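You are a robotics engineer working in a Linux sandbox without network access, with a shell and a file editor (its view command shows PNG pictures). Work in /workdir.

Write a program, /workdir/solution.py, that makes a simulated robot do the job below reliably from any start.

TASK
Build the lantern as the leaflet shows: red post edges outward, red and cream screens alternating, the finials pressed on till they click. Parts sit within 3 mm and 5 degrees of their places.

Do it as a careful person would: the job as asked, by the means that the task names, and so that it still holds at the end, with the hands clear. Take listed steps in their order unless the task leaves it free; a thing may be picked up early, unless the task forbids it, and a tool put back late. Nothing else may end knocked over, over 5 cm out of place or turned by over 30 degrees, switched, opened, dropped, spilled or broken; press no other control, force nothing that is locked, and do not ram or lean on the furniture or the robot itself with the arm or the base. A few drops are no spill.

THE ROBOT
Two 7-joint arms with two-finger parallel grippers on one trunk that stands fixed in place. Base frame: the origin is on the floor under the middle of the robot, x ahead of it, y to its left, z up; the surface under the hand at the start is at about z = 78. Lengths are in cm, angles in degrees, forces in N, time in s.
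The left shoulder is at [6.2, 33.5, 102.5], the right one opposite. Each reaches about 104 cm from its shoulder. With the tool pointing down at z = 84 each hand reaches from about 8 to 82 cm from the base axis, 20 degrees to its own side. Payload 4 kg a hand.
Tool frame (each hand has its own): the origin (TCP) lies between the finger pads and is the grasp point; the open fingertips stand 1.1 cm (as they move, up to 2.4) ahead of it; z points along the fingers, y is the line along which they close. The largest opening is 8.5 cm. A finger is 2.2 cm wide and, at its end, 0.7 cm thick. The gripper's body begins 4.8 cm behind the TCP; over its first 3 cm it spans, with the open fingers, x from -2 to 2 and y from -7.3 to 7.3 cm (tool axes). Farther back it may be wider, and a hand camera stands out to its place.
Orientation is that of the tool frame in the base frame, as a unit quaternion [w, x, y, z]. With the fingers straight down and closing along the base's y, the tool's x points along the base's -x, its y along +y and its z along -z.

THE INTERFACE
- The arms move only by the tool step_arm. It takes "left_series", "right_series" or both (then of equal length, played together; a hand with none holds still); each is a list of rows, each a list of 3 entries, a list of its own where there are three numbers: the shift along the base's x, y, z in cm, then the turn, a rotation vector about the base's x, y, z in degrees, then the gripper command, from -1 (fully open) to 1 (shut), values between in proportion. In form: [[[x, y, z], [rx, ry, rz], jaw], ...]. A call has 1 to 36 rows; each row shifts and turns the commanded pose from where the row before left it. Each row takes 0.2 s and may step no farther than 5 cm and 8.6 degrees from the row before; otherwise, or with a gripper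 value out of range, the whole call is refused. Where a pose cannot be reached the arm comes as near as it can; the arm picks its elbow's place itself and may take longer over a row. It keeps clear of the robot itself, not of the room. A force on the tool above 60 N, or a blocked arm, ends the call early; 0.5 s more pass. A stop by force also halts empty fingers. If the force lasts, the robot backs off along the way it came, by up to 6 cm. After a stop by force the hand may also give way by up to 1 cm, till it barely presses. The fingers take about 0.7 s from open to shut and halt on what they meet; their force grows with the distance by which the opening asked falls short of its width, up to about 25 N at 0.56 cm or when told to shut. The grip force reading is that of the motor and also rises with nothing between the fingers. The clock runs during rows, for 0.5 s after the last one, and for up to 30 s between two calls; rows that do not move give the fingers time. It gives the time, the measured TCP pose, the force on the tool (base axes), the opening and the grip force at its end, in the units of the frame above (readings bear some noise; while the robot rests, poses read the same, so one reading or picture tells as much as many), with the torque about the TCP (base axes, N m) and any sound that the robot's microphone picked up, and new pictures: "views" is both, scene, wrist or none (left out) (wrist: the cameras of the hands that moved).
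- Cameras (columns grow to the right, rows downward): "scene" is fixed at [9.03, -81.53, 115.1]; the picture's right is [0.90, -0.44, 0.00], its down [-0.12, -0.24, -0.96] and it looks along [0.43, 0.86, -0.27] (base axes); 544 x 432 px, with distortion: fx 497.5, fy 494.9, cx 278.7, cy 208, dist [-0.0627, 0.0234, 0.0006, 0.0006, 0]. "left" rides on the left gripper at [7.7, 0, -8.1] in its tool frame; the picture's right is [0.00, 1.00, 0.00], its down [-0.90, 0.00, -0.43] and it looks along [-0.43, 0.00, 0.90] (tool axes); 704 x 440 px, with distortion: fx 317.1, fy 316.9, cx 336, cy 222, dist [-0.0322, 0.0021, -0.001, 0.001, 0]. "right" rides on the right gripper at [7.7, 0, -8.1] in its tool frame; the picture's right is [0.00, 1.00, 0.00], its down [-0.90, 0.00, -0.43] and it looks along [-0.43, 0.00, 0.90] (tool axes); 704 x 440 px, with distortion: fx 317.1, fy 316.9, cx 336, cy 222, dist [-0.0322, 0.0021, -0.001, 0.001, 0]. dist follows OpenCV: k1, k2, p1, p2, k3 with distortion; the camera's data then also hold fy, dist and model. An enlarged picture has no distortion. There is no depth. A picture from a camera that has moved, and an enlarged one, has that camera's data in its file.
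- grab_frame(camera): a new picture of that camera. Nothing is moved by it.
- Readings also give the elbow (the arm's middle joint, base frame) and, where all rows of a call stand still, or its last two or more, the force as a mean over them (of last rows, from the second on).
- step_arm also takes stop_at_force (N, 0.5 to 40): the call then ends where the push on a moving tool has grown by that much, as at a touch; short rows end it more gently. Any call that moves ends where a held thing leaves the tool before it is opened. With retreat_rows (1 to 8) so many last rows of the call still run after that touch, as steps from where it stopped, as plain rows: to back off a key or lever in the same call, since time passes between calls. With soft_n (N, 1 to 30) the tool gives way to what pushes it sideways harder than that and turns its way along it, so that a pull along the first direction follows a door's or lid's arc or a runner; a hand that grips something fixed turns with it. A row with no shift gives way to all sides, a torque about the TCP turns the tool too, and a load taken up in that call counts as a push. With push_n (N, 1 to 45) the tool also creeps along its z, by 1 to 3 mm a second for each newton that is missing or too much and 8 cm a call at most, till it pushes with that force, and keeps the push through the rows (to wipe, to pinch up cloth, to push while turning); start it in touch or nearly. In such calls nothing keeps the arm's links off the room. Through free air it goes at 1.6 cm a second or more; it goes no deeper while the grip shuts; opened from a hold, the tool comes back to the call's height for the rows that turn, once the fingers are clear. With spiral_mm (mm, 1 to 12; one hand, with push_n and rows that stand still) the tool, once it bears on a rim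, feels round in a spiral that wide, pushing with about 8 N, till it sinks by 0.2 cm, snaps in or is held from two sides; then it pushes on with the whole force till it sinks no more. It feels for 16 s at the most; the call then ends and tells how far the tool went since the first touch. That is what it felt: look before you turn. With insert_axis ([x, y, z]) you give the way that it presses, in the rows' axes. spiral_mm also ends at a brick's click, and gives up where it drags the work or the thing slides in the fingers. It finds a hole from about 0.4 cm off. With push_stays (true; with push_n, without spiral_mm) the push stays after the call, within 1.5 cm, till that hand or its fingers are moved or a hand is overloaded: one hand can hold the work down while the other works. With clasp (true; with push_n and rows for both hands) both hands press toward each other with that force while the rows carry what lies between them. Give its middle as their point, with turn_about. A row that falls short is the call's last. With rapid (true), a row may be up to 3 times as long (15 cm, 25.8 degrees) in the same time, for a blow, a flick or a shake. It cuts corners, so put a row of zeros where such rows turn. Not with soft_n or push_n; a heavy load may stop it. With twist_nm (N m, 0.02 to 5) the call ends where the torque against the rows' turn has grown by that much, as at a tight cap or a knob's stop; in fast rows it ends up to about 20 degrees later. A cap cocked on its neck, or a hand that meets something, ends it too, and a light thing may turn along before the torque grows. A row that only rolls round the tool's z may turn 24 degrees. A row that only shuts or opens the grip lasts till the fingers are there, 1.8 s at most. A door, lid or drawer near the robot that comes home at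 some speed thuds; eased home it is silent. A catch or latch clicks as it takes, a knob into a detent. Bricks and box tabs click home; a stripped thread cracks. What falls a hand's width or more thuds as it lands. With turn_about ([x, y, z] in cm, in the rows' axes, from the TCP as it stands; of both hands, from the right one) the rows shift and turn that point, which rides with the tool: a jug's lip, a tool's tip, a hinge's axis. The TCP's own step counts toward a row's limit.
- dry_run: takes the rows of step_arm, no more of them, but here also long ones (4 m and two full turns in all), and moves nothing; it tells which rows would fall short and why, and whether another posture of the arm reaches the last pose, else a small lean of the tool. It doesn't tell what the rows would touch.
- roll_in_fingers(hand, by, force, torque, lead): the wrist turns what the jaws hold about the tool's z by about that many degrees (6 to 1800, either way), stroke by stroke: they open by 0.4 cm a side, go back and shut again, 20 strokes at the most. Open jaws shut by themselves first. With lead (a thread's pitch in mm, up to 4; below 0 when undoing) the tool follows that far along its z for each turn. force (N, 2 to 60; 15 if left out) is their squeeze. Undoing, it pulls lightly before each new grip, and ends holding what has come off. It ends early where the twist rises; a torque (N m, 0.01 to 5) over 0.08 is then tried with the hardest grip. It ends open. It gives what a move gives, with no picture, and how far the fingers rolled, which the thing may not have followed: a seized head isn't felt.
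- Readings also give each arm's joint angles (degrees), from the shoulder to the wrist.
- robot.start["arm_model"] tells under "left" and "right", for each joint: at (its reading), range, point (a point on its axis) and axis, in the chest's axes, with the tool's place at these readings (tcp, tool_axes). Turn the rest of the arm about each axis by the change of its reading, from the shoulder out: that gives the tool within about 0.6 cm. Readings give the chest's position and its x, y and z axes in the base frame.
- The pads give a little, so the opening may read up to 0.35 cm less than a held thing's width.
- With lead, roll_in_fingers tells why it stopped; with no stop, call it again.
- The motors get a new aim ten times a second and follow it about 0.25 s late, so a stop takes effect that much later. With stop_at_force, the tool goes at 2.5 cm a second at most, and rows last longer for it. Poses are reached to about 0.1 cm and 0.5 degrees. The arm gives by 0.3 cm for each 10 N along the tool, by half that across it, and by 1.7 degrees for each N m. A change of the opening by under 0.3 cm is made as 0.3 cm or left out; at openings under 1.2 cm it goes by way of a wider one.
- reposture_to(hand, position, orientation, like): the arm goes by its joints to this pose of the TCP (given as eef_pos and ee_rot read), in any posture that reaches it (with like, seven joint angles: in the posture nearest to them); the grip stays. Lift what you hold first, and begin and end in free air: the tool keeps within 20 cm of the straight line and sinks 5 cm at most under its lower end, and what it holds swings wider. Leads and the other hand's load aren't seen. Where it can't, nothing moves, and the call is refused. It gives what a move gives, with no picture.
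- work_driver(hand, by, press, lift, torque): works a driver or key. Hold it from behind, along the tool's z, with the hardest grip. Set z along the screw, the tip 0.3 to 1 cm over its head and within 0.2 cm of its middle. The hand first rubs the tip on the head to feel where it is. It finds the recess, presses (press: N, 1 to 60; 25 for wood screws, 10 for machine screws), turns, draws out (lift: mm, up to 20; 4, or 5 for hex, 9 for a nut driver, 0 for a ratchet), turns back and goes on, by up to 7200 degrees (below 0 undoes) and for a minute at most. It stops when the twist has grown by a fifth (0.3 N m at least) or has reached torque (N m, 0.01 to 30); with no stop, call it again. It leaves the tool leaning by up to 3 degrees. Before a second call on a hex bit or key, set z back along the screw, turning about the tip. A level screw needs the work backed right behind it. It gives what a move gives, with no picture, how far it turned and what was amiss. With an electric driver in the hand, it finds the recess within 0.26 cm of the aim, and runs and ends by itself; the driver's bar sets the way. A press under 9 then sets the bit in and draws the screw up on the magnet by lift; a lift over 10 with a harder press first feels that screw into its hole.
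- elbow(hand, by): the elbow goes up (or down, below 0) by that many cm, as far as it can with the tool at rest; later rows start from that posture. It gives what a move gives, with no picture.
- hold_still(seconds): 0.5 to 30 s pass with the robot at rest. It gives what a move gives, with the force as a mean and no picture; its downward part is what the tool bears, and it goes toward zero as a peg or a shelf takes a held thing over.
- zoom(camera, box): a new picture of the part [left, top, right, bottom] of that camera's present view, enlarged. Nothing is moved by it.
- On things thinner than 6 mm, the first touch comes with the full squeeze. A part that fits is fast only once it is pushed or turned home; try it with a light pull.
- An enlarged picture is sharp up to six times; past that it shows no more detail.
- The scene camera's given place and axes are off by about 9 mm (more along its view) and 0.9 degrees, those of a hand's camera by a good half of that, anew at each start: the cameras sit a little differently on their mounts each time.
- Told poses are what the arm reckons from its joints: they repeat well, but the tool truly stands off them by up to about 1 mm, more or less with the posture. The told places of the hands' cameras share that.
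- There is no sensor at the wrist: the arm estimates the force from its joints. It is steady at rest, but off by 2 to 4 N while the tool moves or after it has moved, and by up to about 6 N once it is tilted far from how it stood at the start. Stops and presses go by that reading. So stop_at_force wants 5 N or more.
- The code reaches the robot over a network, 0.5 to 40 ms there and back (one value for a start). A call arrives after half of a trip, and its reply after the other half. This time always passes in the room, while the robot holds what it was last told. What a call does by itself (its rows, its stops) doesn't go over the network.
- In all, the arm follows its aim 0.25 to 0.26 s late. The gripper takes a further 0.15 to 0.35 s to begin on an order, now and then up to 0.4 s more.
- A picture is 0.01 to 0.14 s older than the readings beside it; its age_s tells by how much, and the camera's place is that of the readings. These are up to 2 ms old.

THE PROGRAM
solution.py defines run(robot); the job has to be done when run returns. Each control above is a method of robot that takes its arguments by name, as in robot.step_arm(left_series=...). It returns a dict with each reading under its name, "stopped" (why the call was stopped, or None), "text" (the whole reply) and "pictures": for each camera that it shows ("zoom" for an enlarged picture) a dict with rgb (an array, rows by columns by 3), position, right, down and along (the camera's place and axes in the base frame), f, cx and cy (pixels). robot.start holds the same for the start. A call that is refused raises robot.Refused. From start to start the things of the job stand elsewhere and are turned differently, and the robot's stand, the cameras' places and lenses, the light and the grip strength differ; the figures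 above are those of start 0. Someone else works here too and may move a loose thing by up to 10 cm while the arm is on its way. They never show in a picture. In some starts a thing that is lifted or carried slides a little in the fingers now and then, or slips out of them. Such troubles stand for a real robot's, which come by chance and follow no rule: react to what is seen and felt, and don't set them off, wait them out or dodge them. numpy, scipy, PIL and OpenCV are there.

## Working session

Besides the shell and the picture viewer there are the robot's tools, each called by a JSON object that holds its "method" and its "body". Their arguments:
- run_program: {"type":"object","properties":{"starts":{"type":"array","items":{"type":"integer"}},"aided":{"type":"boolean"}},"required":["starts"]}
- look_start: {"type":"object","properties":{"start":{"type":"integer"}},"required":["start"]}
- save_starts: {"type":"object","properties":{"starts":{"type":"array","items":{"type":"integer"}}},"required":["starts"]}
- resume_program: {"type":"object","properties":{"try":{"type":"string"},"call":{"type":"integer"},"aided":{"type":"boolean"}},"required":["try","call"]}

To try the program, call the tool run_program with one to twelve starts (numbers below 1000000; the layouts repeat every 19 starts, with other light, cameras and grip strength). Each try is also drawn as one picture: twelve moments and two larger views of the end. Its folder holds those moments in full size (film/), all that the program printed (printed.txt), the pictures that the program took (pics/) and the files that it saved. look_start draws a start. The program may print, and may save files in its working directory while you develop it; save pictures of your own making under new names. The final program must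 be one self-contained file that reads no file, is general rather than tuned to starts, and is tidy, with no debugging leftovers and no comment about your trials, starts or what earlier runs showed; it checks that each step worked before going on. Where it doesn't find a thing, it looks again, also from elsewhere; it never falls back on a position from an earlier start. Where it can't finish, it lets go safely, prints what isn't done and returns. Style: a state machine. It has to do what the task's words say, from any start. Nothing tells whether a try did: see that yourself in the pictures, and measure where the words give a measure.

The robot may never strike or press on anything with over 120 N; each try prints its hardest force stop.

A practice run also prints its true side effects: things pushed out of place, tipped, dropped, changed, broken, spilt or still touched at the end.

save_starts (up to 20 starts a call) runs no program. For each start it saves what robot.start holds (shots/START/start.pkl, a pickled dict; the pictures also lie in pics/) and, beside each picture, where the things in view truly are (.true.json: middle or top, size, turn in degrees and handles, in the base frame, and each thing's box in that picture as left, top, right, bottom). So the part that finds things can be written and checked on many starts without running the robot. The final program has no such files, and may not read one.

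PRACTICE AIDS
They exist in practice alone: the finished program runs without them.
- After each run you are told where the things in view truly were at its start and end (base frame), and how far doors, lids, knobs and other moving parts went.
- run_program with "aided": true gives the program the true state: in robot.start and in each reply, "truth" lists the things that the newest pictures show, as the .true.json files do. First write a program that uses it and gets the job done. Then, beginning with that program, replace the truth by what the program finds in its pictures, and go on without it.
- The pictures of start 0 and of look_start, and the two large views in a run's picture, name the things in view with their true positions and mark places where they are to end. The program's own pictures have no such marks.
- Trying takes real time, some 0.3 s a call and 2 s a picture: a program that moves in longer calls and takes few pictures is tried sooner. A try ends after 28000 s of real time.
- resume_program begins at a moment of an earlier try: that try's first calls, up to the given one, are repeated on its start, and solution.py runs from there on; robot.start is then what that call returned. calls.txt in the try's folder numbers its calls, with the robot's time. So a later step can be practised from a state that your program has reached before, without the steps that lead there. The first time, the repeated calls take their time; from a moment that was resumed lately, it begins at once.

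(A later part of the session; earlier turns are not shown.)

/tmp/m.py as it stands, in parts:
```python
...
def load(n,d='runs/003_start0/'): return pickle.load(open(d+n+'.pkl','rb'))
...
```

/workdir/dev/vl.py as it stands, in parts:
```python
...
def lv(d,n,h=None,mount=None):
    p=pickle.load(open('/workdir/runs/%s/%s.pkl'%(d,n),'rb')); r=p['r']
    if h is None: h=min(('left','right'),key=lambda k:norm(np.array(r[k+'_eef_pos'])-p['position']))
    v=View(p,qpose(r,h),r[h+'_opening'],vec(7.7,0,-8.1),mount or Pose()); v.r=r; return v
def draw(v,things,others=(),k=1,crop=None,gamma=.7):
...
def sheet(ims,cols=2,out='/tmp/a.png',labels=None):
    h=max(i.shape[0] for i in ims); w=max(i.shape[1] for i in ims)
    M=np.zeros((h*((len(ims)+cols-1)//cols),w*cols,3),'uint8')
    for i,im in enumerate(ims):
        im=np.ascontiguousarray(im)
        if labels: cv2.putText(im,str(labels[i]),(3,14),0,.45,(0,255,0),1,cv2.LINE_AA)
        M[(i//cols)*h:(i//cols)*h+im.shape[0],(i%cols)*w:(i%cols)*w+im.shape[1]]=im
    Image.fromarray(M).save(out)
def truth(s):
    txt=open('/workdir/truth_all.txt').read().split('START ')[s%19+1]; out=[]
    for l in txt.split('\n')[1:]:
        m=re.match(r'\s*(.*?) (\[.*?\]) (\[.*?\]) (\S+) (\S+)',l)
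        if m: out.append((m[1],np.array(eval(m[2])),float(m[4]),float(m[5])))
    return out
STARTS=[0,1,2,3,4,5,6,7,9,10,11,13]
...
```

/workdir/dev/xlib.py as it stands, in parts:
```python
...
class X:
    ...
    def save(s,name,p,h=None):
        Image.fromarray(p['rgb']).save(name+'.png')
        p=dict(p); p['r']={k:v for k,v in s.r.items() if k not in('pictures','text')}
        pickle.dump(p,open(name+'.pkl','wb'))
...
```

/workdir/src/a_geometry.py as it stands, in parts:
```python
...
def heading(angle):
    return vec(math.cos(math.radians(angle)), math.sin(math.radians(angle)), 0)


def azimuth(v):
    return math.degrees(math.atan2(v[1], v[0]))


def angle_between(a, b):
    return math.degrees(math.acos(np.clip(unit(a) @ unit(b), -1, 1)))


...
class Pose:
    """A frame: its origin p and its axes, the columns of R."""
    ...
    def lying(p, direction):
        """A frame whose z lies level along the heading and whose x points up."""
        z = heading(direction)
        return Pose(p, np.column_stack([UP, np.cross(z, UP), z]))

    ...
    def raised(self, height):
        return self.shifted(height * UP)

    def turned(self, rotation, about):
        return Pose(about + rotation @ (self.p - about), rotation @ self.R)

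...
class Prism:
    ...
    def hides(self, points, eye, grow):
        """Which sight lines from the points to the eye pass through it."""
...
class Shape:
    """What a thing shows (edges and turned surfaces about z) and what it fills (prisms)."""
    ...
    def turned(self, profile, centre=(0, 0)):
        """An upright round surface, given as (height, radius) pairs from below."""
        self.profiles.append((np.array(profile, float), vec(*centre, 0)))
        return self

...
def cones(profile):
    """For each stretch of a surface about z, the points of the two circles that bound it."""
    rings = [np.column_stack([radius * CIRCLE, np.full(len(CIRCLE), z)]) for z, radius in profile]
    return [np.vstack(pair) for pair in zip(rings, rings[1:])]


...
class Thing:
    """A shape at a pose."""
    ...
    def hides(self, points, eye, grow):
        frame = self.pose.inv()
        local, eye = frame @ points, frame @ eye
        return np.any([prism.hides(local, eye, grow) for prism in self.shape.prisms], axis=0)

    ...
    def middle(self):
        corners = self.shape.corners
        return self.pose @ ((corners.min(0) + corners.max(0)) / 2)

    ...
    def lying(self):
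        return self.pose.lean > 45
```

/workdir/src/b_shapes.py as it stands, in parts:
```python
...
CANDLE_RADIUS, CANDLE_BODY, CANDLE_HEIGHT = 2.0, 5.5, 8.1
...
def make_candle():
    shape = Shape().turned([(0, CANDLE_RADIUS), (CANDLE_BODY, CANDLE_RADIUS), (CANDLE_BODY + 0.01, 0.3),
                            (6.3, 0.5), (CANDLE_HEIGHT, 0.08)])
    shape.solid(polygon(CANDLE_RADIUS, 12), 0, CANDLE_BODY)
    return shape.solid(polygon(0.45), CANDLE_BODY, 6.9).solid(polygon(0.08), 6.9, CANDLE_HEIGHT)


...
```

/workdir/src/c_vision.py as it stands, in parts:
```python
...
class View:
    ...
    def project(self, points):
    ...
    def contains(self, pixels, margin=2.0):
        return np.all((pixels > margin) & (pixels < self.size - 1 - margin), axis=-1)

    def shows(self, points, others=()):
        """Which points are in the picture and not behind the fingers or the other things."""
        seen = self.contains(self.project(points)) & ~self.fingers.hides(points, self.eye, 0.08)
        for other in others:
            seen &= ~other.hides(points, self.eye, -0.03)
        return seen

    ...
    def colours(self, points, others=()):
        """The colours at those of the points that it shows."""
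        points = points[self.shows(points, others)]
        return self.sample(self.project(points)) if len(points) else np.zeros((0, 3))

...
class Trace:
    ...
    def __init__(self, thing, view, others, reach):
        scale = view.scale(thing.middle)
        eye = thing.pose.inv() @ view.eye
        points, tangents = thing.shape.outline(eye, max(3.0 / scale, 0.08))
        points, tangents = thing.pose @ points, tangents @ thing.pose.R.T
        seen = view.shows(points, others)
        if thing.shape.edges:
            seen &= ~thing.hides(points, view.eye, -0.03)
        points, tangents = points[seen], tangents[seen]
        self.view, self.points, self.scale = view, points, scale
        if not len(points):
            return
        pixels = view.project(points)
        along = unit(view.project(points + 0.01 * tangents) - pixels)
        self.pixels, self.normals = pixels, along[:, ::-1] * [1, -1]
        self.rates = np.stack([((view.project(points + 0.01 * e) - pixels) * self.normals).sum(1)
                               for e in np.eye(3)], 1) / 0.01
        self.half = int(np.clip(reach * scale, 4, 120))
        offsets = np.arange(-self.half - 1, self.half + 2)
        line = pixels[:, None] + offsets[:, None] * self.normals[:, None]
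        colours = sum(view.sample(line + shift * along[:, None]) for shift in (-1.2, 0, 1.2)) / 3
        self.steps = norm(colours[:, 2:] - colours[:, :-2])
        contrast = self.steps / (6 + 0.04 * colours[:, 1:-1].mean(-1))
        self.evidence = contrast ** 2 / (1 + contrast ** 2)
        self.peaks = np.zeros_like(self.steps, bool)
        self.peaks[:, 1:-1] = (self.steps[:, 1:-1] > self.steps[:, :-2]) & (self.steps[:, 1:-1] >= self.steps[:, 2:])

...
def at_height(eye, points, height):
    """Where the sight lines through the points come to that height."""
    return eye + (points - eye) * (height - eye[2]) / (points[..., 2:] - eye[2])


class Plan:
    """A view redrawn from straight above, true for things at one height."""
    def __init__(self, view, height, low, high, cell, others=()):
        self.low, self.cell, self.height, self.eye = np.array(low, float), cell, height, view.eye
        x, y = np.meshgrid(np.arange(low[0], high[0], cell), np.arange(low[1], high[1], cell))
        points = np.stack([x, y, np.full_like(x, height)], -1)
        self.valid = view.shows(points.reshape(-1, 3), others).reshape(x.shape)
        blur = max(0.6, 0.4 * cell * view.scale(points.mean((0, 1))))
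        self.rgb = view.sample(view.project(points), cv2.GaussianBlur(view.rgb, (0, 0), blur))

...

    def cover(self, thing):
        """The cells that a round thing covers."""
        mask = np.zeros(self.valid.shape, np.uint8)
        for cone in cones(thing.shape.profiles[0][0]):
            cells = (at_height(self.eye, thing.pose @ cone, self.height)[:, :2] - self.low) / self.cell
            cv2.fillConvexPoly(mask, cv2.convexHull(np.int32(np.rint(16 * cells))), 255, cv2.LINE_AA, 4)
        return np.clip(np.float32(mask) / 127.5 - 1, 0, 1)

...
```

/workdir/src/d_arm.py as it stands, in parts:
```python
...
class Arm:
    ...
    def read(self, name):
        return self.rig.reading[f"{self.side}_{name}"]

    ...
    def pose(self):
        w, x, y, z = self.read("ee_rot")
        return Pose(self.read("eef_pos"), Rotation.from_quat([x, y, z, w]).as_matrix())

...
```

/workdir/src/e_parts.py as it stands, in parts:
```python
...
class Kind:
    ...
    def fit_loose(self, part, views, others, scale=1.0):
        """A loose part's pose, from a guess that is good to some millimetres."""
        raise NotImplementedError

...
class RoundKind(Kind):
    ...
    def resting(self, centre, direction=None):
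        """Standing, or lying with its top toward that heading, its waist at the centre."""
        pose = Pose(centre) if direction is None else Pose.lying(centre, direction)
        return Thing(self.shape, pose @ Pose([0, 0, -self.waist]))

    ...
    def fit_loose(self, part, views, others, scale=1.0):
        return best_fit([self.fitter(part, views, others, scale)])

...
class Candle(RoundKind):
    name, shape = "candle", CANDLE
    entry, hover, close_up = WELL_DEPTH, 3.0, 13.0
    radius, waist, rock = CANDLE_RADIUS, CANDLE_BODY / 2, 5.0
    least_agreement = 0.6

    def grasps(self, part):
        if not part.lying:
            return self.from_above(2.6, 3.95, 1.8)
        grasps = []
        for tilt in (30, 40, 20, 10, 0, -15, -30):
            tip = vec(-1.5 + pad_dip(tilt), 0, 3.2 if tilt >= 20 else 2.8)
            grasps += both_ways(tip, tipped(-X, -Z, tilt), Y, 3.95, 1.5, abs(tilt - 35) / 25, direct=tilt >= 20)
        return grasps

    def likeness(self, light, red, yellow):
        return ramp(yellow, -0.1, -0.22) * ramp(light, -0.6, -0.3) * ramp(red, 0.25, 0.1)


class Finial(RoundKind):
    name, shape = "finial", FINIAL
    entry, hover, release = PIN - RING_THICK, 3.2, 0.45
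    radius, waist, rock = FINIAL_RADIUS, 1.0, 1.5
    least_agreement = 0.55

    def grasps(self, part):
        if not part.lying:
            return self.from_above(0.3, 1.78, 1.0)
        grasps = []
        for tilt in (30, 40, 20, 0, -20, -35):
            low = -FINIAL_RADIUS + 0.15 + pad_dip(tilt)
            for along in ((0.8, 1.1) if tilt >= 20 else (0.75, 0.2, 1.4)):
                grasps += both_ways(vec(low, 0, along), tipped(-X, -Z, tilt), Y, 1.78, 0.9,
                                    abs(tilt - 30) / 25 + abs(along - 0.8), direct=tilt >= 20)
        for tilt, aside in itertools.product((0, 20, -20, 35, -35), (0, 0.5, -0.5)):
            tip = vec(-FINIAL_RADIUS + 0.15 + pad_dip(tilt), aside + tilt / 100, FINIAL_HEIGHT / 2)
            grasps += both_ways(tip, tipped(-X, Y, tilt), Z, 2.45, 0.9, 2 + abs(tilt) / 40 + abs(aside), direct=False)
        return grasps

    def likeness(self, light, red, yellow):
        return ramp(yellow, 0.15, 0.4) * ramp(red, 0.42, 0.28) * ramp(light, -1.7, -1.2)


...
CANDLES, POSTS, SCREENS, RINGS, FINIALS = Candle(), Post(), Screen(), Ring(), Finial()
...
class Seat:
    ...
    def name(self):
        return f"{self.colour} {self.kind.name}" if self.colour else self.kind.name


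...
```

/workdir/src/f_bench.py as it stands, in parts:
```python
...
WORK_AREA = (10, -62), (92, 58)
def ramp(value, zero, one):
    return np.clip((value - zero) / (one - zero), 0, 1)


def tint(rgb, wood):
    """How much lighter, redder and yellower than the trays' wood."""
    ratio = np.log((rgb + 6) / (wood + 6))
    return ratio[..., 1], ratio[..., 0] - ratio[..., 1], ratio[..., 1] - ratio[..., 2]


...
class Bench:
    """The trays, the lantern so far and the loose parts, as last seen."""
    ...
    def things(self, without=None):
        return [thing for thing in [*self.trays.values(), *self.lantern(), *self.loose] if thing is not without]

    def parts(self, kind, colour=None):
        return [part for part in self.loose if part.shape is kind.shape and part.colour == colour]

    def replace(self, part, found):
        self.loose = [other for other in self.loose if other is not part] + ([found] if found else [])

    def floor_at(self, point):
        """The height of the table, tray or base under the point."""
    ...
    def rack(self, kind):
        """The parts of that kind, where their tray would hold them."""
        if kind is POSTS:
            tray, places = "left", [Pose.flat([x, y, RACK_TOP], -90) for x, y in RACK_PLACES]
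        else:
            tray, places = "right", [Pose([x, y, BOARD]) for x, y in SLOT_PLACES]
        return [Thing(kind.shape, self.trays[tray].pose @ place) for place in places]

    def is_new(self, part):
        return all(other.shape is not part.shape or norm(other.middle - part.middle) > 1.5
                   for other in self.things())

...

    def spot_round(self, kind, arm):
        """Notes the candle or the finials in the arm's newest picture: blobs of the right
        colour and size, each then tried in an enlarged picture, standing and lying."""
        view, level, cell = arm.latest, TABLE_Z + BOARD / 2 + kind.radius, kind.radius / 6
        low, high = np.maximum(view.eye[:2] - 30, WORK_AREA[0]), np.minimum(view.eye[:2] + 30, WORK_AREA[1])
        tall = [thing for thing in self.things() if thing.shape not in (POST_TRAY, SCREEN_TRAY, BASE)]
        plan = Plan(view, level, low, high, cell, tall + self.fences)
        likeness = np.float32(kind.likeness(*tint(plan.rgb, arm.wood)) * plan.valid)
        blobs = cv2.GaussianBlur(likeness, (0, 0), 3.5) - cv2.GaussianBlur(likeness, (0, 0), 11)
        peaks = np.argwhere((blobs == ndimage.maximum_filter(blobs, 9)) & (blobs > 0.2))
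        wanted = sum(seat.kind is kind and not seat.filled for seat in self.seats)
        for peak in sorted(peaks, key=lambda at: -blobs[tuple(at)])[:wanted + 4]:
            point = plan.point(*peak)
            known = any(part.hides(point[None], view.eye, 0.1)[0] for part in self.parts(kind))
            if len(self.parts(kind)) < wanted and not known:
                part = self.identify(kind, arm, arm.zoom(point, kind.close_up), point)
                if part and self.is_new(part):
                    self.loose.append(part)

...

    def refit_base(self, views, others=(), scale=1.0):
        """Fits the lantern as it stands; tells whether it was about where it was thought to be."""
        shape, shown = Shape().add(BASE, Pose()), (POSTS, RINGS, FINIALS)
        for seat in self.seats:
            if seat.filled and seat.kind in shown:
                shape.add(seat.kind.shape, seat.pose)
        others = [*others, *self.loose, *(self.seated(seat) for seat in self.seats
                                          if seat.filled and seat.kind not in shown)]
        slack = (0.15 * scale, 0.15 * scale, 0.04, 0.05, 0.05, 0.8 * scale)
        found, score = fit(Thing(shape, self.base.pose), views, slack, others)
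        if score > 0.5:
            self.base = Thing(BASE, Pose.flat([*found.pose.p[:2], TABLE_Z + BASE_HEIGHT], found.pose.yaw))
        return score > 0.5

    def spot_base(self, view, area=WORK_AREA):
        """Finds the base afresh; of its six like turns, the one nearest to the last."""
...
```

View /tmp/a.png

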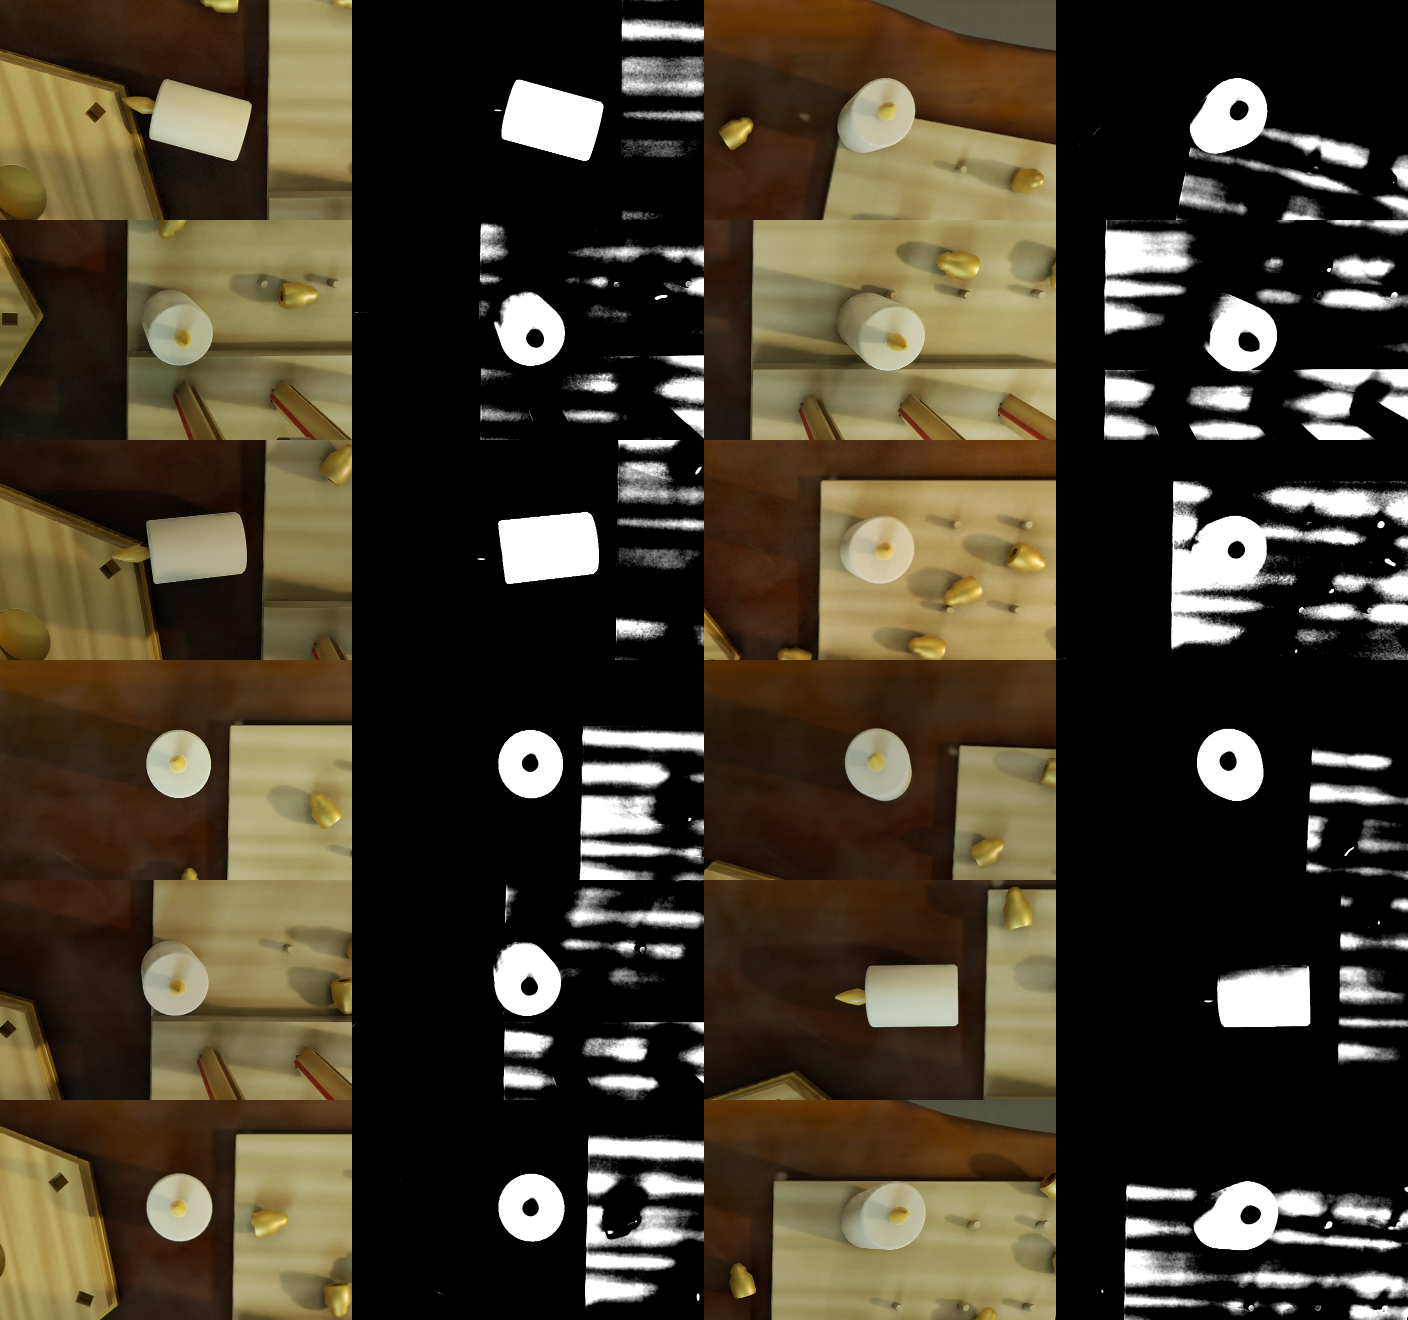

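```bash
cd /workdir; cat > /tmp/t9.py <<'E'
exec(open('/workdir/dev/vl.py').read())
for s in STARTS:
    d='008_start%d'%s; T=truth(s)
    tp,tR,mp,mR,wood=pickle.load(open('/tmp/tray%d.pkl'%s,'rb')); m=Pose(mp,mR); tray=Thing(POST_TRAY,Pose(tp,tR))
    c=[t for t in T if 'candle' in t[0]][0]
    out=[]
    for n in ('sL','fin','cand','finz','candz'):
        z=lv(d,n,'left',m)
        pts=tray.pose@np.array([[x,y,.8] for x in np.linspace(-20,-8,25) for y in np.linspace(-10.5,10.5,40)])
        col=z.colours(pts)
        if len(col)<20: out.append(' '*20); continue
        w=np.median(col,0)
        l,r,y=tint(col,w)
        out.append('%s y5 %.2f'%(w.astype(int),np.percentile(y,3)))
    z=lv(d,'candz','left',m)
    mid=c[1]+[0,0,1.4] if c[3]==0 else c[1]+[0,1.3,0]
    pts=mid+np.array([1.4*heading(a) for a in range(0,360,10)])
    l,r,y=tint(z.colours(pts),wood)
    print(s,*out,'| candle l %.2f r %.2f y %.2f %.2f'%(np.median(l),np.median(r),np.median(y),np.percentile(y,90)))
E
python3 /tmp/t9.py
```

```text
0 [144 129  75] y5 -0.12 [161 144  83] y5 -0.13 [152 136  80] y5 -0.12 [154 137  78] y5 -0.14 [159 143  87] y5 -0.08 | candle l 0.21 r -0.06 y -0.24 -0.13
1 [149 132  79] y5 -0.26 [162 144  85] y5 -0.17 [161 143  86] y5 -0.30 [155 137  80] y5 -0.18 [152 137  83] y5 -0.30 | candle l 0.23 r -0.10 y -0.31 -0.26
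2 [140 130  74] y5 -0.16 [125 115  64] y5 -0.17 [136 126  72] y5 -0.18 [120 109  60] y5 -0.19 [129 118  65] y5 -0.33 | candle l 0.33 r -0.09 y -0.32 -0.28
3 [152 138  82] y5 -0.18 [155 141  83] y5 -0.24 [157 144  86] y5 -0.20 [143 130  74] y5 -0.24 [148 134  78] y5 -0.26 | candle l 0.24 r -0.08 y -0.30 -0.24
4 [121 106  60] y5 -0.12 [105  92  50] y5 -0.13 [118 104  58] y5 -0.12 [129 114  63] y5 -0.14 [123 107  60] y5 -0.10 | candle l 0.44 r -0.08 y -0.32 -0.20
5 [157 131  72] y5 -0.33 [155 129  70] y5 -0.34 [154 128  71] y5 -0.33 [159 132  71] y5 -0.35 [162 135  73] y5 -0.35 | candle l 0.35 r -0.09 y -0.38 -0.30
6 [147 135  80] y5 -0.14 [165 152  91] y5 -0.14 [151 139  85] y5 -0.13 [147 135  80] y5 -0.15 [159 148  91] y5 -0.12 | candle l 0.24 r -0.09 y -0.36 -0.28
7 [135 122  73] y5 -0.13 [137 124  74] y5 -0.13 [134 122  74] y5 -0.13 [122 110  63] y5 -0.15 [129 117  70] y5 -0.13 | candle l 0.26 r -0.10 y -0.34 -0.26
9 [137 120  69] y5 -0.16 [129 113  64] y5 -0.17 [133 117  67] y5 -0.25 [131 114  63] y5 -0.18 [135 118  67] y5 -0.36 | candle l 0.36 r -0.10 y -0.35 -0.28
10 [170 160 106] y5 -0.12 [170 159 100] y5 -0.13 [162 152  97] y5 -0.13 [144 133  80] y5 -0.15 [143 135  86] y5 -0.10 | candle l 0.12 r -0.07 y -0.30 -0.11
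11 [151 136  80] y5 -0.14 [150 135  78] y5 -0.14 [144 130  76] y5 -0.13 [146 131  74] y5 -0.15 [154 140  83] y5 -0.14 | candle l 0.32 r -0.10 y -0.37 -0.29
13 [140 126  75] y5 -0.28 [152 138  79] y5 -0.32 [146 133  78] y5 -0.31 [141 127  73] y5 -0.32 [143 130  77] y5 -0.30 | candle l 0.19 r -0.08 y -0.32 -0.21
```

```bash
cd /workdir; python3 - <<'E'
p='src/e_parts.py'; s=open(p).read()
s=s.replace("return ramp(yellow, -0.1, -0.22) * ramp(light, -0.6, -0.3) * ramp(red, 0.25, 0.1)","return ramp(yellow, -0.1, -0.21) * ramp(light, -0.45, -0.2) * ramp(red, 0.25, 0.1)")
s=s.replace("return ramp(yellow, 0.15, 0.4) * ramp(red, 0.42, 0.28) * ramp(light, -1.7, -1.2)","return ramp(yellow, 0.1, 0.3) * ramp(red, 0.45, 0.3) * ramp(light, -1.9, -1.4)")
open(p,'w').write(s)
p='src/f_bench.py'; s=open(p).read()
old=s[s.index('    def spot_round('):s.index('    def refit_base')]
new='''    def likeness(self, kind, view, wood, middle, span, fineness):
        """A plan round the middle, and how much each cell of it looks like that kind of part."""
        low, high = np.maximum(middle[:2] - span, WORK_AREA[0]), np.minimum(middle[:2] + span, WORK_AREA[1])
        others = [thing for thing in self.things() if thing.shape not in (POST_TRAY, SCREEN_TRAY)]
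        plan = Plan(view, TABLE_Z + BOARD / 2 + kind.radius, low, high, kind.radius / fineness, others)
        if self.base:
            plan.valid &= ~plan.behind(self.base.at(self.base.pose.raised(-0.01)))
        likeness = np.float32(kind.likeness(*tint(plan.rgb, wood)) * plan.valid)
        disc = cv2.getStructuringElement(cv2.MORPH_ELLIPSE, (int(0.7 * fineness) | 1,) * 2)
        return plan, cv2.morphologyEx(likeness, cv2.MORPH_CLOSE, disc)

    def spot_round(self, kind, arm):
        """Notes the candle or the finials in the arm's newest picture: blobs of the right
        colour and size, each then tried in an enlarged picture, standing and lying."""
        view = arm.latest
        plan, likeness = self.likeness(kind, view, arm.wood, view.eye, 30, 6)
        blobs = cv2.GaussianBlur(likeness, (0, 0), 3.5) - cv2.GaussianBlur(likeness, (0, 0), 11)
        peaks = np.argwhere((blobs == ndimage.maximum_filter(blobs, 9)) & (blobs > 0.2))
        wanted = sum(seat.kind is kind and not seat.filled for seat in self.seats)
        for peak in sorted(peaks, key=lambda at: -blobs[tuple(at)])[:wanted + 4]:
            point = plan.point(*peak)
            known = any(thing.hides(point[None], view.eye, 0.1)[0] for thing in self.parts(kind) + self.fences)
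            if len(self.parts(kind)) < wanted and not known:
                part = self.identify(kind, arm.zoom(point, kind.close_up), arm.wood, point)
                if part and self.is_new(part):
                    self.loose.append(part)

    def identify(self, kind, view, wood, point):
        """The round part that shows on the sight line through the point, or None."""
        plan, likeness = self.likeness(kind, view, wood, point, 4 * kind.radius, 12)
        others, guesses, finds = self.things(), [], []
        floors = (TABLE_Z, TABLE_Z + BOARD, TABLE_Z + RACK_TOP, TABLE_Z + BASE_HEIGHT)
        for floor, direction in itertools.product(floors, (None, *range(0, 360, 15))):
            centre = at_height(view.eye, point, floor + (kind.waist if direction is None else kind.radius))
            if any(abs(self.floor_at(centre + kind.radius * heading(yaw)) - floor) < 0.06 for yaw in range(0, 360, 60)):
                part, overlap = plan.overlap(kind.resting(centre, direction), likeness, 10)
                if abs(self.floor_at(part.pose @ [0, 0, kind.waist]) - floor) < 0.06:
                    guesses.append((overlap, part))
        while guesses and len(finds) < 4:
            guess = max(guesses, key=lambda each: each[0])[1]
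            guesses = [each for each in guesses if angle_between(each[1].pose.axis, guess.pose.axis) > 40]
            part, score = kind.fit_loose(guess, [view], others, 0.6)
            overlap = plan.overlap(part, likeness, 1)[1]
            print('   ', kind.name, part.middle, round(part.pose.lean), round(azimuth(part.pose.axis)), '%.2f %.2f' % (score, overlap))
            finds.append((score + overlap, part, score > kind.least_agreement and overlap > 0.5))
        _, part, sure = max(finds, key=lambda each: each[0], default=(0, None, False))
        return part if sure else None

'''
s=s.replace(old,new); open(p,'w').write(s)
p='src/c_vision.py'; s=open(p).read()
s=s.replace('''        self.valid = view.shows(points.reshape(-1, 3), others).reshape(x.shape)
''','''        self.points = points.reshape(-1, 3)
        self.valid = view.shows(self.points, others).reshape(x.shape)
''')
s=s.replace('''    def cover(self, thing):''','''    def behind(self, thing):
        """The cells whose sight lines meet the thing before the table."""
        return thing.hides(at_height(self.eye, self.points, TABLE_Z), self.eye, 0.1).reshape(self.valid.shape)

    def cover(self, thing):''')
open(p,'w').write(s)
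E
cat > /tmp/t8.py <<'E'
exec(open('/workdir/dev/vl.py').read())
import time
class A:
    def zoom(s,p,size): return s.z if s.z.contains(s.z.project(p),40) else s.latest
ims=[]
SS=[int(a) for a in sys.argv[1:]] or STARTS
for s in SS:
    d='008_start%d'%s; T=truth(s); t0=time.time()
    tp,tR,mp,mR,wood=pickle.load(open('/tmp/tray%d.pkl'%s,'rb')); m=Pose(mp,mR); tray=Thing(POST_TRAY,Pose(tp,tR))
    V=[lv(d,n,'left',m) for n in('sL','fin','cand')]
    b=Bench(); b.trays['left']=tray
    b.spot_base(V[0]); b.loose+=b.rack(POSTS)
    a=A(); a.latest=V[1]; a.z=lv(d,'finz','left',m); a.wood=wood
    b.spot_round(CANDLES,a); t1=time.time(); b.spot_round(FINIALS,a)
    c=b.parts(CANDLES)
    print(s,'candle',c and (c[0].middle,round(c[0].pose.lean)),[t[1] for t in T if 'candle' in t[0]],'fin',len(b.parts(FINIALS)),'%.1f %.1f'%(t1-t0,time.time()-t1))
    ims.append(draw(a.z,c+b.parts(FINIALS)))
sheet(ims)
E
python3 /tmp/t8.py 0 1 2 3 | cut -c1-120
```

```text
    candle [39.492  7.779 80.032] 89 -106 0.61 0.80
    candle [40.218 10.297 79.995] 91 74 0.50 0.76
    candle [40.258  9.599 82.055] 0 146 0.17 0.68
    candle [41.494  7.493 79.983] 91 -57 0.17 0.63
    finial [33.785 31.745 79.699] 90 -160 0.80 0.88
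    finial [33.911 31.786 79.703] 90 -12 0.50 0.76
    finial [34.156 31.957 79.701] 90 43 0.46 0.73
    finial [34.138 31.907 80.   ] 0 -160 0.55 0.75
    finial [32.403 11.138 78.9  ] 90 -93 0.98 0.94
    finial [32.423 11.469 79.205] 0 -40 0.70 0.81
    finial [32.372 11.501 78.898] 90 107 0.60 0.79
    finial [32.454 11.353 78.902] 90 61 0.67 0.78
    finial [44.265 23.767 79.7  ] 90 -91 0.92 0.80
    finial [44.206 23.9   79.701] 90 121 0.54 0.77
    finial [44.402 23.877 79.7  ] 90 -46 0.40 0.71
    finial [44.257 23.906 79.696] 90 62 0.60 0.70
    finial [32.352 19.383 79.699] 90 -77 0.56 0.90
    finial [32.121 19.474 79.701] 90 142 0.50 0.74
    finial [32.317 19.799 79.699] 90 77 0.51 0.76
    finial [32.251 19.67  80.001] 0 113 0.52 0.75
    finial [38.381 35.015 79.697] 90 109 0.60 0.80
    finial [38.411 34.803 79.7  ] 90 -95 0.52 0.73
    finial [38.339 34.822 79.698] 90 -48 0.42 0.72
    finial [38.399 34.648 79.999] 0 -154 0.43 0.71
    finial [42.27  35.102 79.703] 90 -92 0.85 0.88
    finial [42.335 35.506 79.704] 90 70 0.48 0.80
    finial [42.282 35.601 79.999] 0 -5 0.64 0.77
    finial [42.237 35.28  79.704] 90 117 0.63 0.76
0 candle (array([39.492,  7.779, 80.032]), 89) [array([39.5,  8.4, 80. ])] fin 6 0.6 2.1
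    candle [38.109 14.561 82.879] 0 -93 0.99 0.89
    candle [35.828 14.02  80.696] 95 174 0.27 0.75
    candle [38.2   13.799 80.079] 87 -11 0.23 0.70
    candle [36.473 13.092 80.727] 93 -137 0.19 0.70
    finial [47.39  24.765 79.696] 90 155 0.73 0.86
    finial [47.631 24.618 79.702] 90 -46 0.44 0.80
    finial [47.479 24.666 79.696] 90 3 0.52 0.78
    finial [47.524 24.821 79.7  ] 90 102 0.29 0.72
    finial [48.917 30.882 79.994] 0 -122 0.80 0.90
    finial [49.049 31.032 79.698] 90 45 0.45 0.75
    finial [48.528 30.393 79.695] 90 -129 0.47 0.74
    finial [49.028 30.811 79.696] 90 -2 0.44 0.73
    finial [42.171 26.977 79.994] 0 -83 0.76 0.91
    finial [42.187 27.221 79.697] 90 84 0.54 0.71
    finial [41.892 27.038 79.699] 90 174 0.40 0.71
    finial [42.411 27.054 79.7  ] 90 10 0.33 0.71
    finial [46.094 18.602 79.695] 90 88 0.56 0.89
    finial [46.125 18.376 79.699] 90 -64 0.29 0.79
    finial [46.049 18.432 79.699] 90 -121 0.47 0.77
    finial [45.881 18.198 79.998] 0 91 0.47 0.73
    finial [38.598  5.151 78.9  ] 90 124 0.98 0.94
    finial [38.745  4.824 78.902] 90 -77 0.56 0.79
    finial [38.804  4.926 78.901] 90 -31 0.49 0.79
    finial [38.901  4.764 79.196] 0 -80 0.56 0.78
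    finial [51.518 26.932 79.696] 90 -2 0.66 0.70
    finial [51.02  26.738 79.996] 0 -75 0.61 0.61
    finial [50.636 26.97  79.7  ] 90 177 0.48 0.67
    finial [51.015 26.809 79.701] 90 -45 0.32 0.64
1 candle (array([38.109, 14.561, 82.879]), 0) [array([37.8, 14.6, 82.8])] fin 6 0.6 2.1
    candle [42.67  16.934 82.865] 0 -100 0.92 0.77
    candle [44.409 14.236 80.762] 92 -63 0.19 0.61
    candle [45.067 17.253 80.724] 93 36 0.26 0.58
    candle [43.021 16.403 80.818] 89 124 0.23 0.59
    finial [40.963 25.937 79.697] 90 95 0.69 0.87
    finial [40.773 25.697 79.696] 90 -66 0.46 0.70
    finial [40.891 25.778 79.699] 90 -118 0.40 0.75
    finial [40.967 25.619 79.999] 0 -89 0.57 0.74
    finial [34.188 23.453 79.998] 0 78 0.80 0.91
    finial [34.078 23.598 79.701] 90 123 0.34 0.73
    finial [34.334 23.372 79.701] 90 -27 0.32 0.72
    finial [33.829 23.426 79.699] 90 -180 0.28 0.71
    finial [34.156 33.447 79.993] 0 -63 0.81 0.87
    finial [33.959 33.515 79.702] 90 173 0.40 0.76
    finial [34.301 33.565 79.7  ] 90 30 0.32 0.73
    finial [34.146 33.631 79.697] 90 87 0.48 0.70
    finial [35.835 16.832 79.699] 90 -27 0.72 0.85
    finial [35.654 16.861 79.698] 90 -178 0.47 0.76
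    finial [35.583 17.068 79.702] 90 119 0.40 0.73
    finial [35.593 17.445 79.698] 90 73 0.43 0.72
    finial [38.381 34.073 79.698] 90 65 0.61 0.83
    finial [37.994 33.703 79.997] 0 41 0.47 0.71
    finial [38.165 33.943 79.7  ] 90 -90 0.47 0.71
    finial [38.187 33.772 79.699] 90 -135 0.51 0.73
    finial [31.738 16.341 79.697] 90 -137 0.78 0.87
    finial [31.898 16.421 79.7  ] 90 15 0.53 0.75
    finial [31.894 16.531 80.002] 0 131 0.59 0.75
    finial [31.983 16.616 79.699] 90 62 0.50 0.74
2 candle (array([42.67 , 16.934, 82.865]), 0) [array([42.4, 17. , 82.8])] fin 6 0.6 2.1
    candle [42.035 21.658 82.863] 0 3 0.98 0.77
    candle [45.273 21.51  80.775] 91 -3 0.21 0.64
    candle [42.801 21.589 80.852] 88 175 0.27 0.63
    candle [44.347 22.633 80.823] 89 47 0.21 0.57
    finial [38.56  34.651 79.698] 90 -30 0.72 0.84
    finial [38.404 34.7   79.701] 90 178 0.45 0.76
    finial [38.484 34.771 79.697] 90 124 0.46 0.75
    finial [38.21  34.805 79.994] 0 -17 0.54 0.72
    finial [33.808 31.445 79.693] 90 -40 0.69 0.87
    finial [33.633 31.626 79.699] 90 120 0.36 0.75
    finial [33.687 31.546 79.7  ] 90 167 0.42 0.75
    finial [33.462 31.684 79.996] 0 -140 0.41 0.74
    finial [38.022 27.192 79.697] 90 -106 0.67 0.81
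    finial [37.964 27.329 79.698] 90 51 0.47 0.73
    finial [38.019 27.312 79.699] 90 104 0.41 0.72
    finial [37.582 27.687 79.696] 90 167 0.47 0.66
    finial [32.223 19.913 79.697] 90 101 0.71 0.87
    finial [32.101 19.616 79.703] 90 -58 0.49 0.71
    finial [32.09 19.8  79.7 ] 90 -102 0.42 0.77
    finial [32.318 19.527 80.003] 0 -78 0.57 0.74
    finial [29.432 24.627 79.201] 0 -48 0.93 0.82
    finial [29.317 24.389 78.901] 90 -116 0.37 0.68
    finial [29.647 24.9   78.9  ] 90 48 0.33 0.67
    finial [29.472 24.915 78.898] 90 84 0.35 0.67
    finial [32.412 10.887 78.902] 90 -69 0.98 0.88
    finial [32.306 11.059 78.901] 90 139 0.61 0.75
    finial [32.347 11.237 78.898] 90 90 0.59 0.75
    finial [32.342 11.201 79.206] 0 -87 0.61 0.74
3 candle (array([42.035, 21.658, 82.863]), 0) [array([41.9, 21.9, 82.8])] fin 6 0.6 2.0
```

View /tmp/a.png

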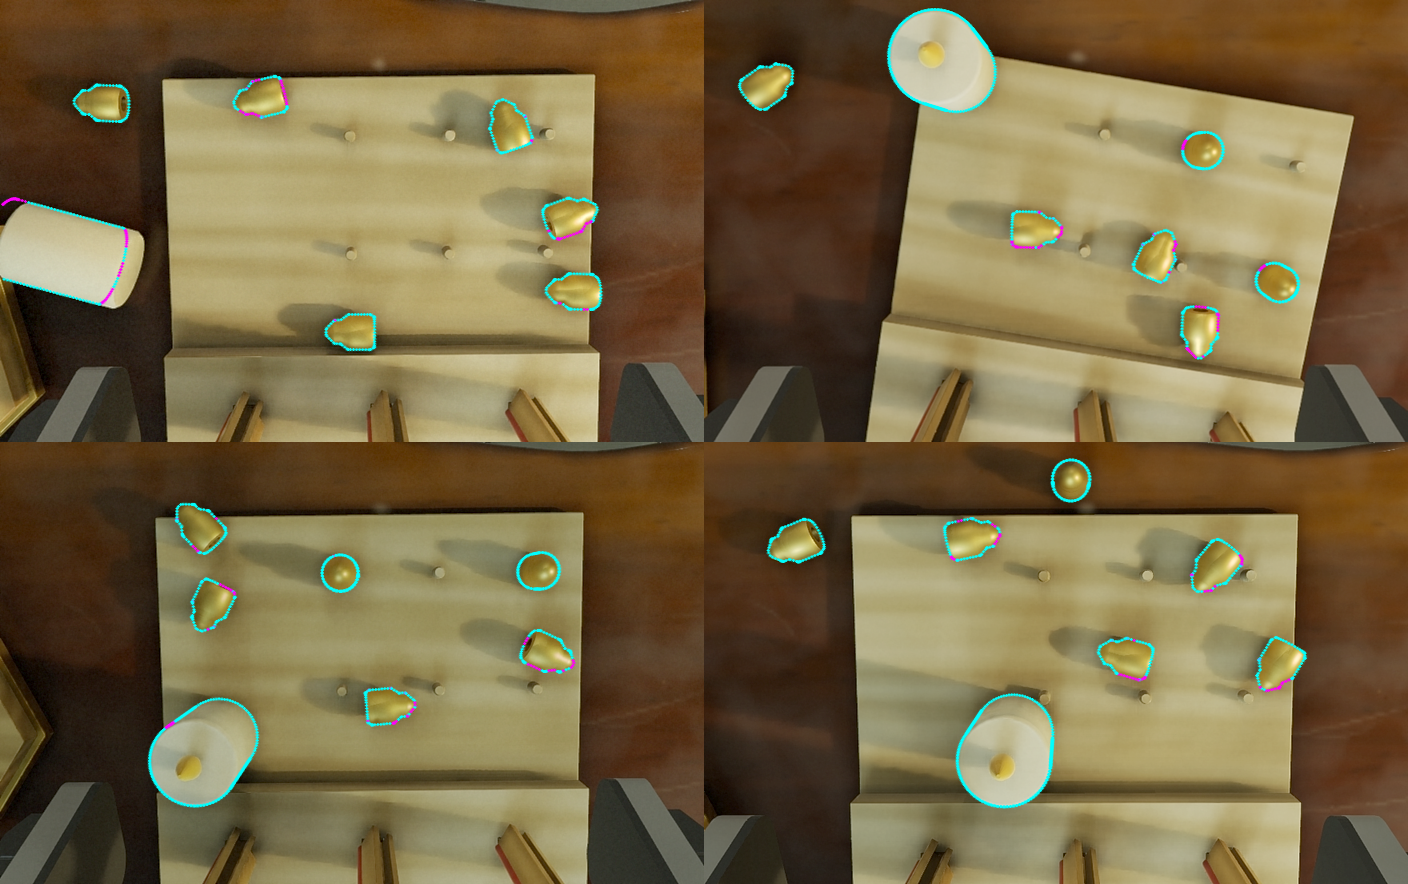

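```bash
cd /workdir; python3 - <<'E'
p='src/c_vision.py'; s=open(p).read()
s=s.replace('''        """The cells that a round thing covers."""
        mask = np.zeros(self.valid.shape, np.uint8)
        for cone in cones(thing.shape.profiles[0][0]):
''','''        """The cells that the first of a thing's round surfaces covers."""
        mask = np.zeros(self.valid.shape, np.uint8)
        for cone in cones(thing.shape.profiles[0][0]):
''')
open(p,'w').write(s)
p='src/b_shapes.py'; s=open(p).read()
s=s.replace('''    shape = Shape().turned([(0, CANDLE_RADIUS), (CANDLE_BODY, CANDLE_RADIUS), (CANDLE_BODY + 0.01, 0.3),
                            (6.3, 0.5), (CANDLE_HEIGHT, 0.08)])
''','''    shape = Shape().turned([(0, CANDLE_RADIUS), (CANDLE_BODY, CANDLE_RADIUS)])
    shape.turned([(5.9, 0.4), (6.3, 0.5), (CANDLE_HEIGHT, 0.08)])
''')
open(p,'w').write(s)
p='src/e_parts.py'; s=open(p).read()
s=s.replace("    least_agreement = 0.55\n","    least_agreement = 0.42\n").replace("    least_agreement = 0.6\n","")
open(p,'w').write(s)
p='src/c_vision.py'; s=open(p).read()
s=s.replace('''        if thing.shape.edges:
            seen &=''','''        if thing.shape.edges:
            seen &=''')
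open(p,'w').write(s)
p='src/f_bench.py'; s=open(p).read()
s=s.replace("            print('   ', kind.name, part.middle, round(part.pose.lean), round(azimuth(part.pose.axis)), '%.2f %.2f' % (score, overlap))\n","")
s=s.replace("        _, part, sure = max(finds, key=lambda each: each[0], default=(0, None, False))\n","        _, part, sure = max(finds, key=lambda each: each[0], default=(0, None, False))\n        print(kind.name[0], *['%.2f' % f[0] for f in sorted(finds, key=lambda f: -f[0])[:2]], sure, end=' | ')\n")
open(p,'w').write(s)
E
python3 /tmp/t8.py 0 4 5 6 7 9 10 11 13 | cut -c1-330; python3 -c "
from PIL import Image
im=Image.open('/tmp/a.png'); im.resize((im.size[0]*3//4,im.size[1]*3//4)).save('/tmp/a.png')"
```

```text
c 1.44 1.32 True | f 1.68 1.29 True | f 1.92 1.51 True | f 1.72 1.31 True | f 1.46 1.28 True | f 1.40 1.25 True | f 1.73 1.41 True | 0 candle (array([39.533,  7.899, 80.011]), 90) [array([39.5,  8.4, 80. ])] fin 6 0.6 2.1
c 1.45 1.35 True | f 1.54 1.30 True | f 1.75 1.27 True | f 1.89 1.30 True | f 1.82 1.37 True | f 1.67 1.31 True | f 1.71 1.42 True | 4 candle (array([41.211,  7.572, 79.994]), 90) [array([41.2,  8.5, 80.6])] fin 6 0.6 2.1
c 1.67 1.01 True | f 1.83 1.35 True | f 1.43 1.20 True | f 1.60 1.34 True | f 1.58 1.25 True | f 1.60 1.33 True | f 1.34 1.15 True | 5 candle (array([35.717, 17.149, 82.858]), 0) [array([35.7, 17.4, 82.8])] fin 6 0.6 2.1
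c 1.20 1.12 False | c 1.29 1.24 True | f 1.68 1.25 True | f 1.91 1.31 True | f 1.62 1.21 True | f 1.64 1.27 True | f 1.59 1.47 True | f 1.75 1.30 True | 6 candle (array([49.067, 16.219, 82.449]), 92) [array([28.9,  5.6, 82. ])] fin 6 0.8 1.9
c 1.79 1.07 True | f 1.64 1.29 True | f 1.60 1.27 True | f 1.50 1.21 True | f 1.42 1.28 True | f 1.66 1.22 True | f 1.44 1.04 True | 7 candle (array([34.484, 10.273, 82.059]), 1) [array([34.6, 10.4, 82. ])] fin 6 0.6 2.0
c 1.70 1.06 True | f 1.40 1.30 True | f 1.77 1.26 True | f 1.60 1.27 True | f 1.61 1.23 True | f 1.69 1.26 True | f 1.59 1.36 True | 9 candle (array([41.381, 14.668, 82.856]), 0) [array([41.5, 15.2, 82.8])] fin 6 0.6 1.9
c 1.32 1.19 True | f 1.53 1.19 True | f 1.48 1.09 True | f 1.55 1.31 True | f 1.78 1.37 True | f 1.51 1.16 True | f 1.48 1.18 True | 10 candle (array([52.82 ,  2.19 , 79.974]), 91) [array([52.8,  3. , 80. ])] fin 6 0.5 2.0
c 1.05 1.04 False | c 1.33 1.29 True | f 1.73 1.19 True | f 1.73 1.29 True | f 1.43 1.15 True | f 1.40 1.24 True | f 1.39 1.34 True | f 1.42 1.21 True | 11 candle (array([54.311, 24.415, 82.506]), 90) [array([35.9,  5.4, 82. ])] fin 6 0.7 2.0
c 1.81 0.97 True | f 1.86 1.31 True | f 1.89 1.30 True | f 1.84 1.31 True | f 1.61 1.27 True | f 1.59 1.28 True | f 1.53 1.36 True | 13 candle (array([43.886, 16.25 , 82.857]), 0) [array([43.7, 15.9, 82.8])] fin 6 0.6 2.1
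```

View /tmp/a.png

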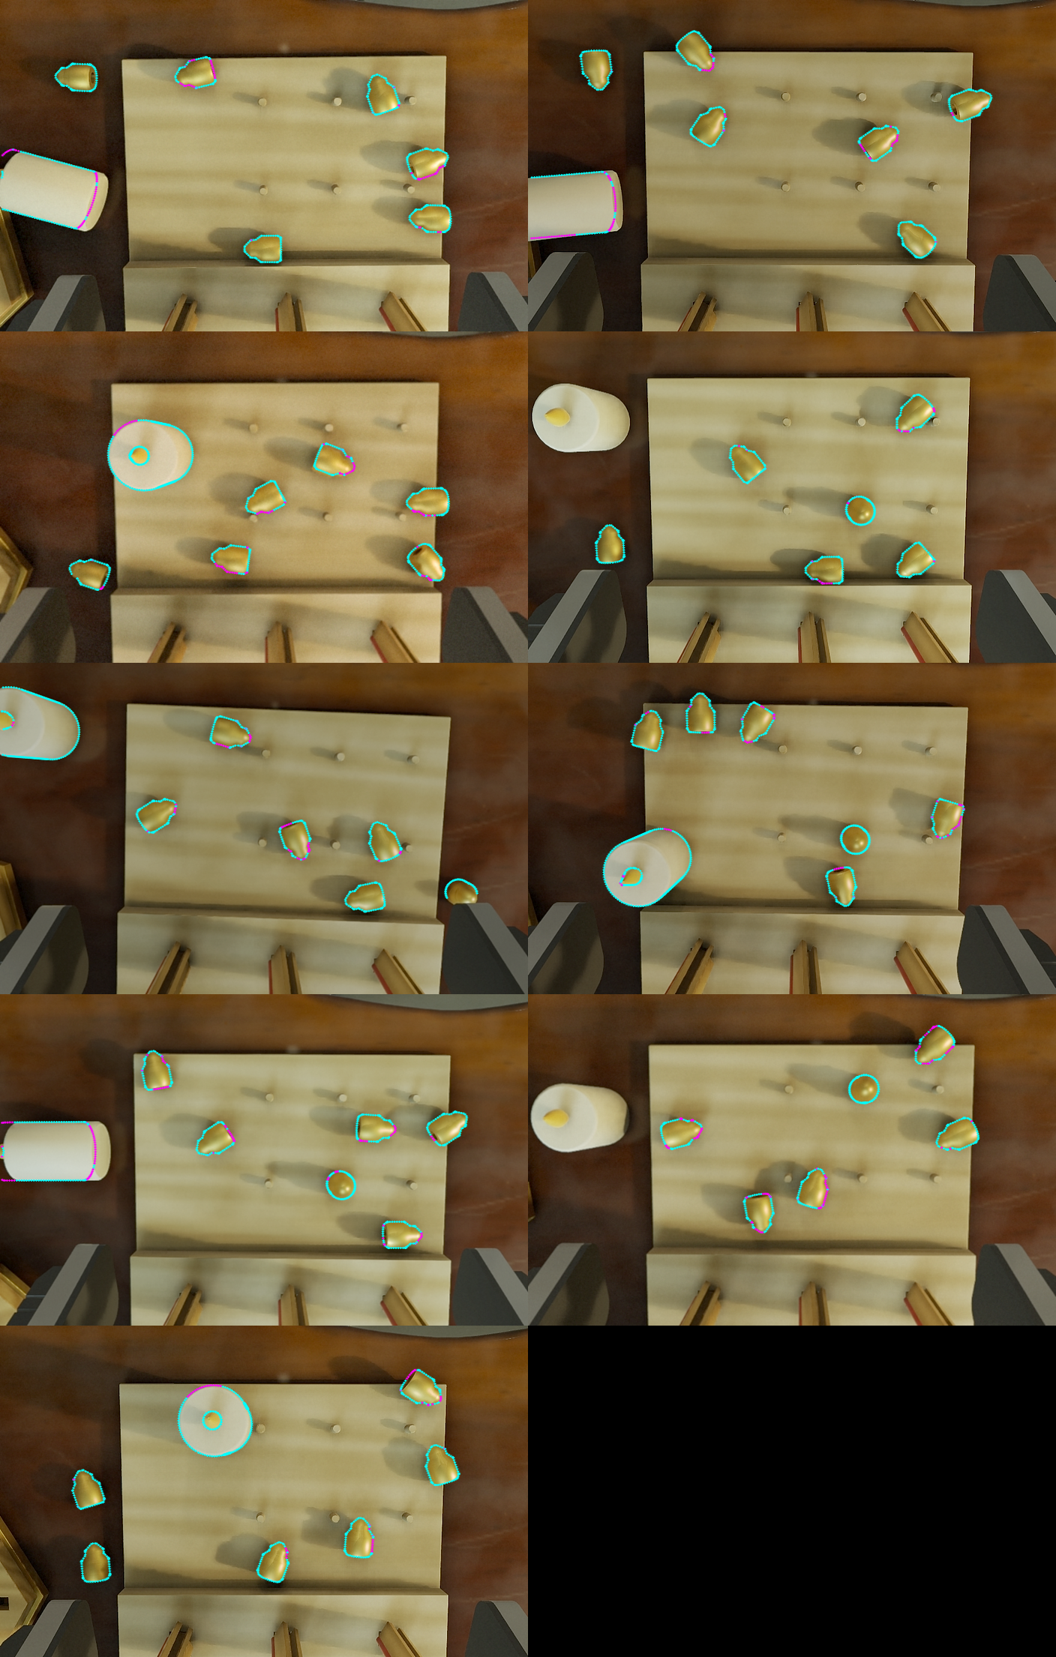

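```bash
cd /workdir; cat > /tmp/t10.py <<'E'
exec(open('/workdir/dev/vl.py').read())
ims=[]
for s in (0,4,10,6,11,7):
    d='008_start%d'%s; T=truth(s)
    tp,tR,mp,mR,wood=pickle.load(open('/tmp/tray%d.pkl'%s,'rb')); m=Pose(mp,mR); tray=Thing(POST_TRAY,Pose(tp,tR))
    V=[lv(d,n,'left',m) for n in('sL','fin','cand','candz')]
    c=[t for t in T if 'candle' in t[0]][0]
    b=Bench(); b.trays['left']=tray
    b.spot_base(V[0]); b.loose+=b.rack(POSTS)
    part=b.identify(CANDLES,V[3],wood,c[1]); print(part.middle,c[1],part.pose.lean)
    ims.append(draw(V[3],[part],crop=(c[1],460,300)))
    if s in (6,11):
        plan,like=b.likeness(CANDLES,V[1],wood,V[1].eye,30,6)
        ims.append(cv2.resize(np.uint8(np.stack([like]*3,-1)*255),(300,300)))
sheet(ims,3)
E
python3 /tmp/t10.py
```

```text
c 1.55 1.43 True | [39.664  8.441 79.933] [39.5  8.4 80. ] 93.39592348101267
c 1.45 1.37 True | [41.201  8.355 80.004] [41.2  8.5 80.6] 90.08623831626674
c 1.47 1.28 True | [52.819  3.17  79.871] [52.8  3.  80. ] 96.21108122539255
c 1.92 0.77 True | [28.725  5.735 82.072] [28.9  5.6 82. ] 0.7463751346496349
c 1.90 0.76 True | [35.913  5.202 82.076] [35.9  5.4 82. ] 0.9013954832210767
c 1.88 0.73 True | [34.48  10.403 82.078] [34.6 10.4 82. ] 0.4652185726100579
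```

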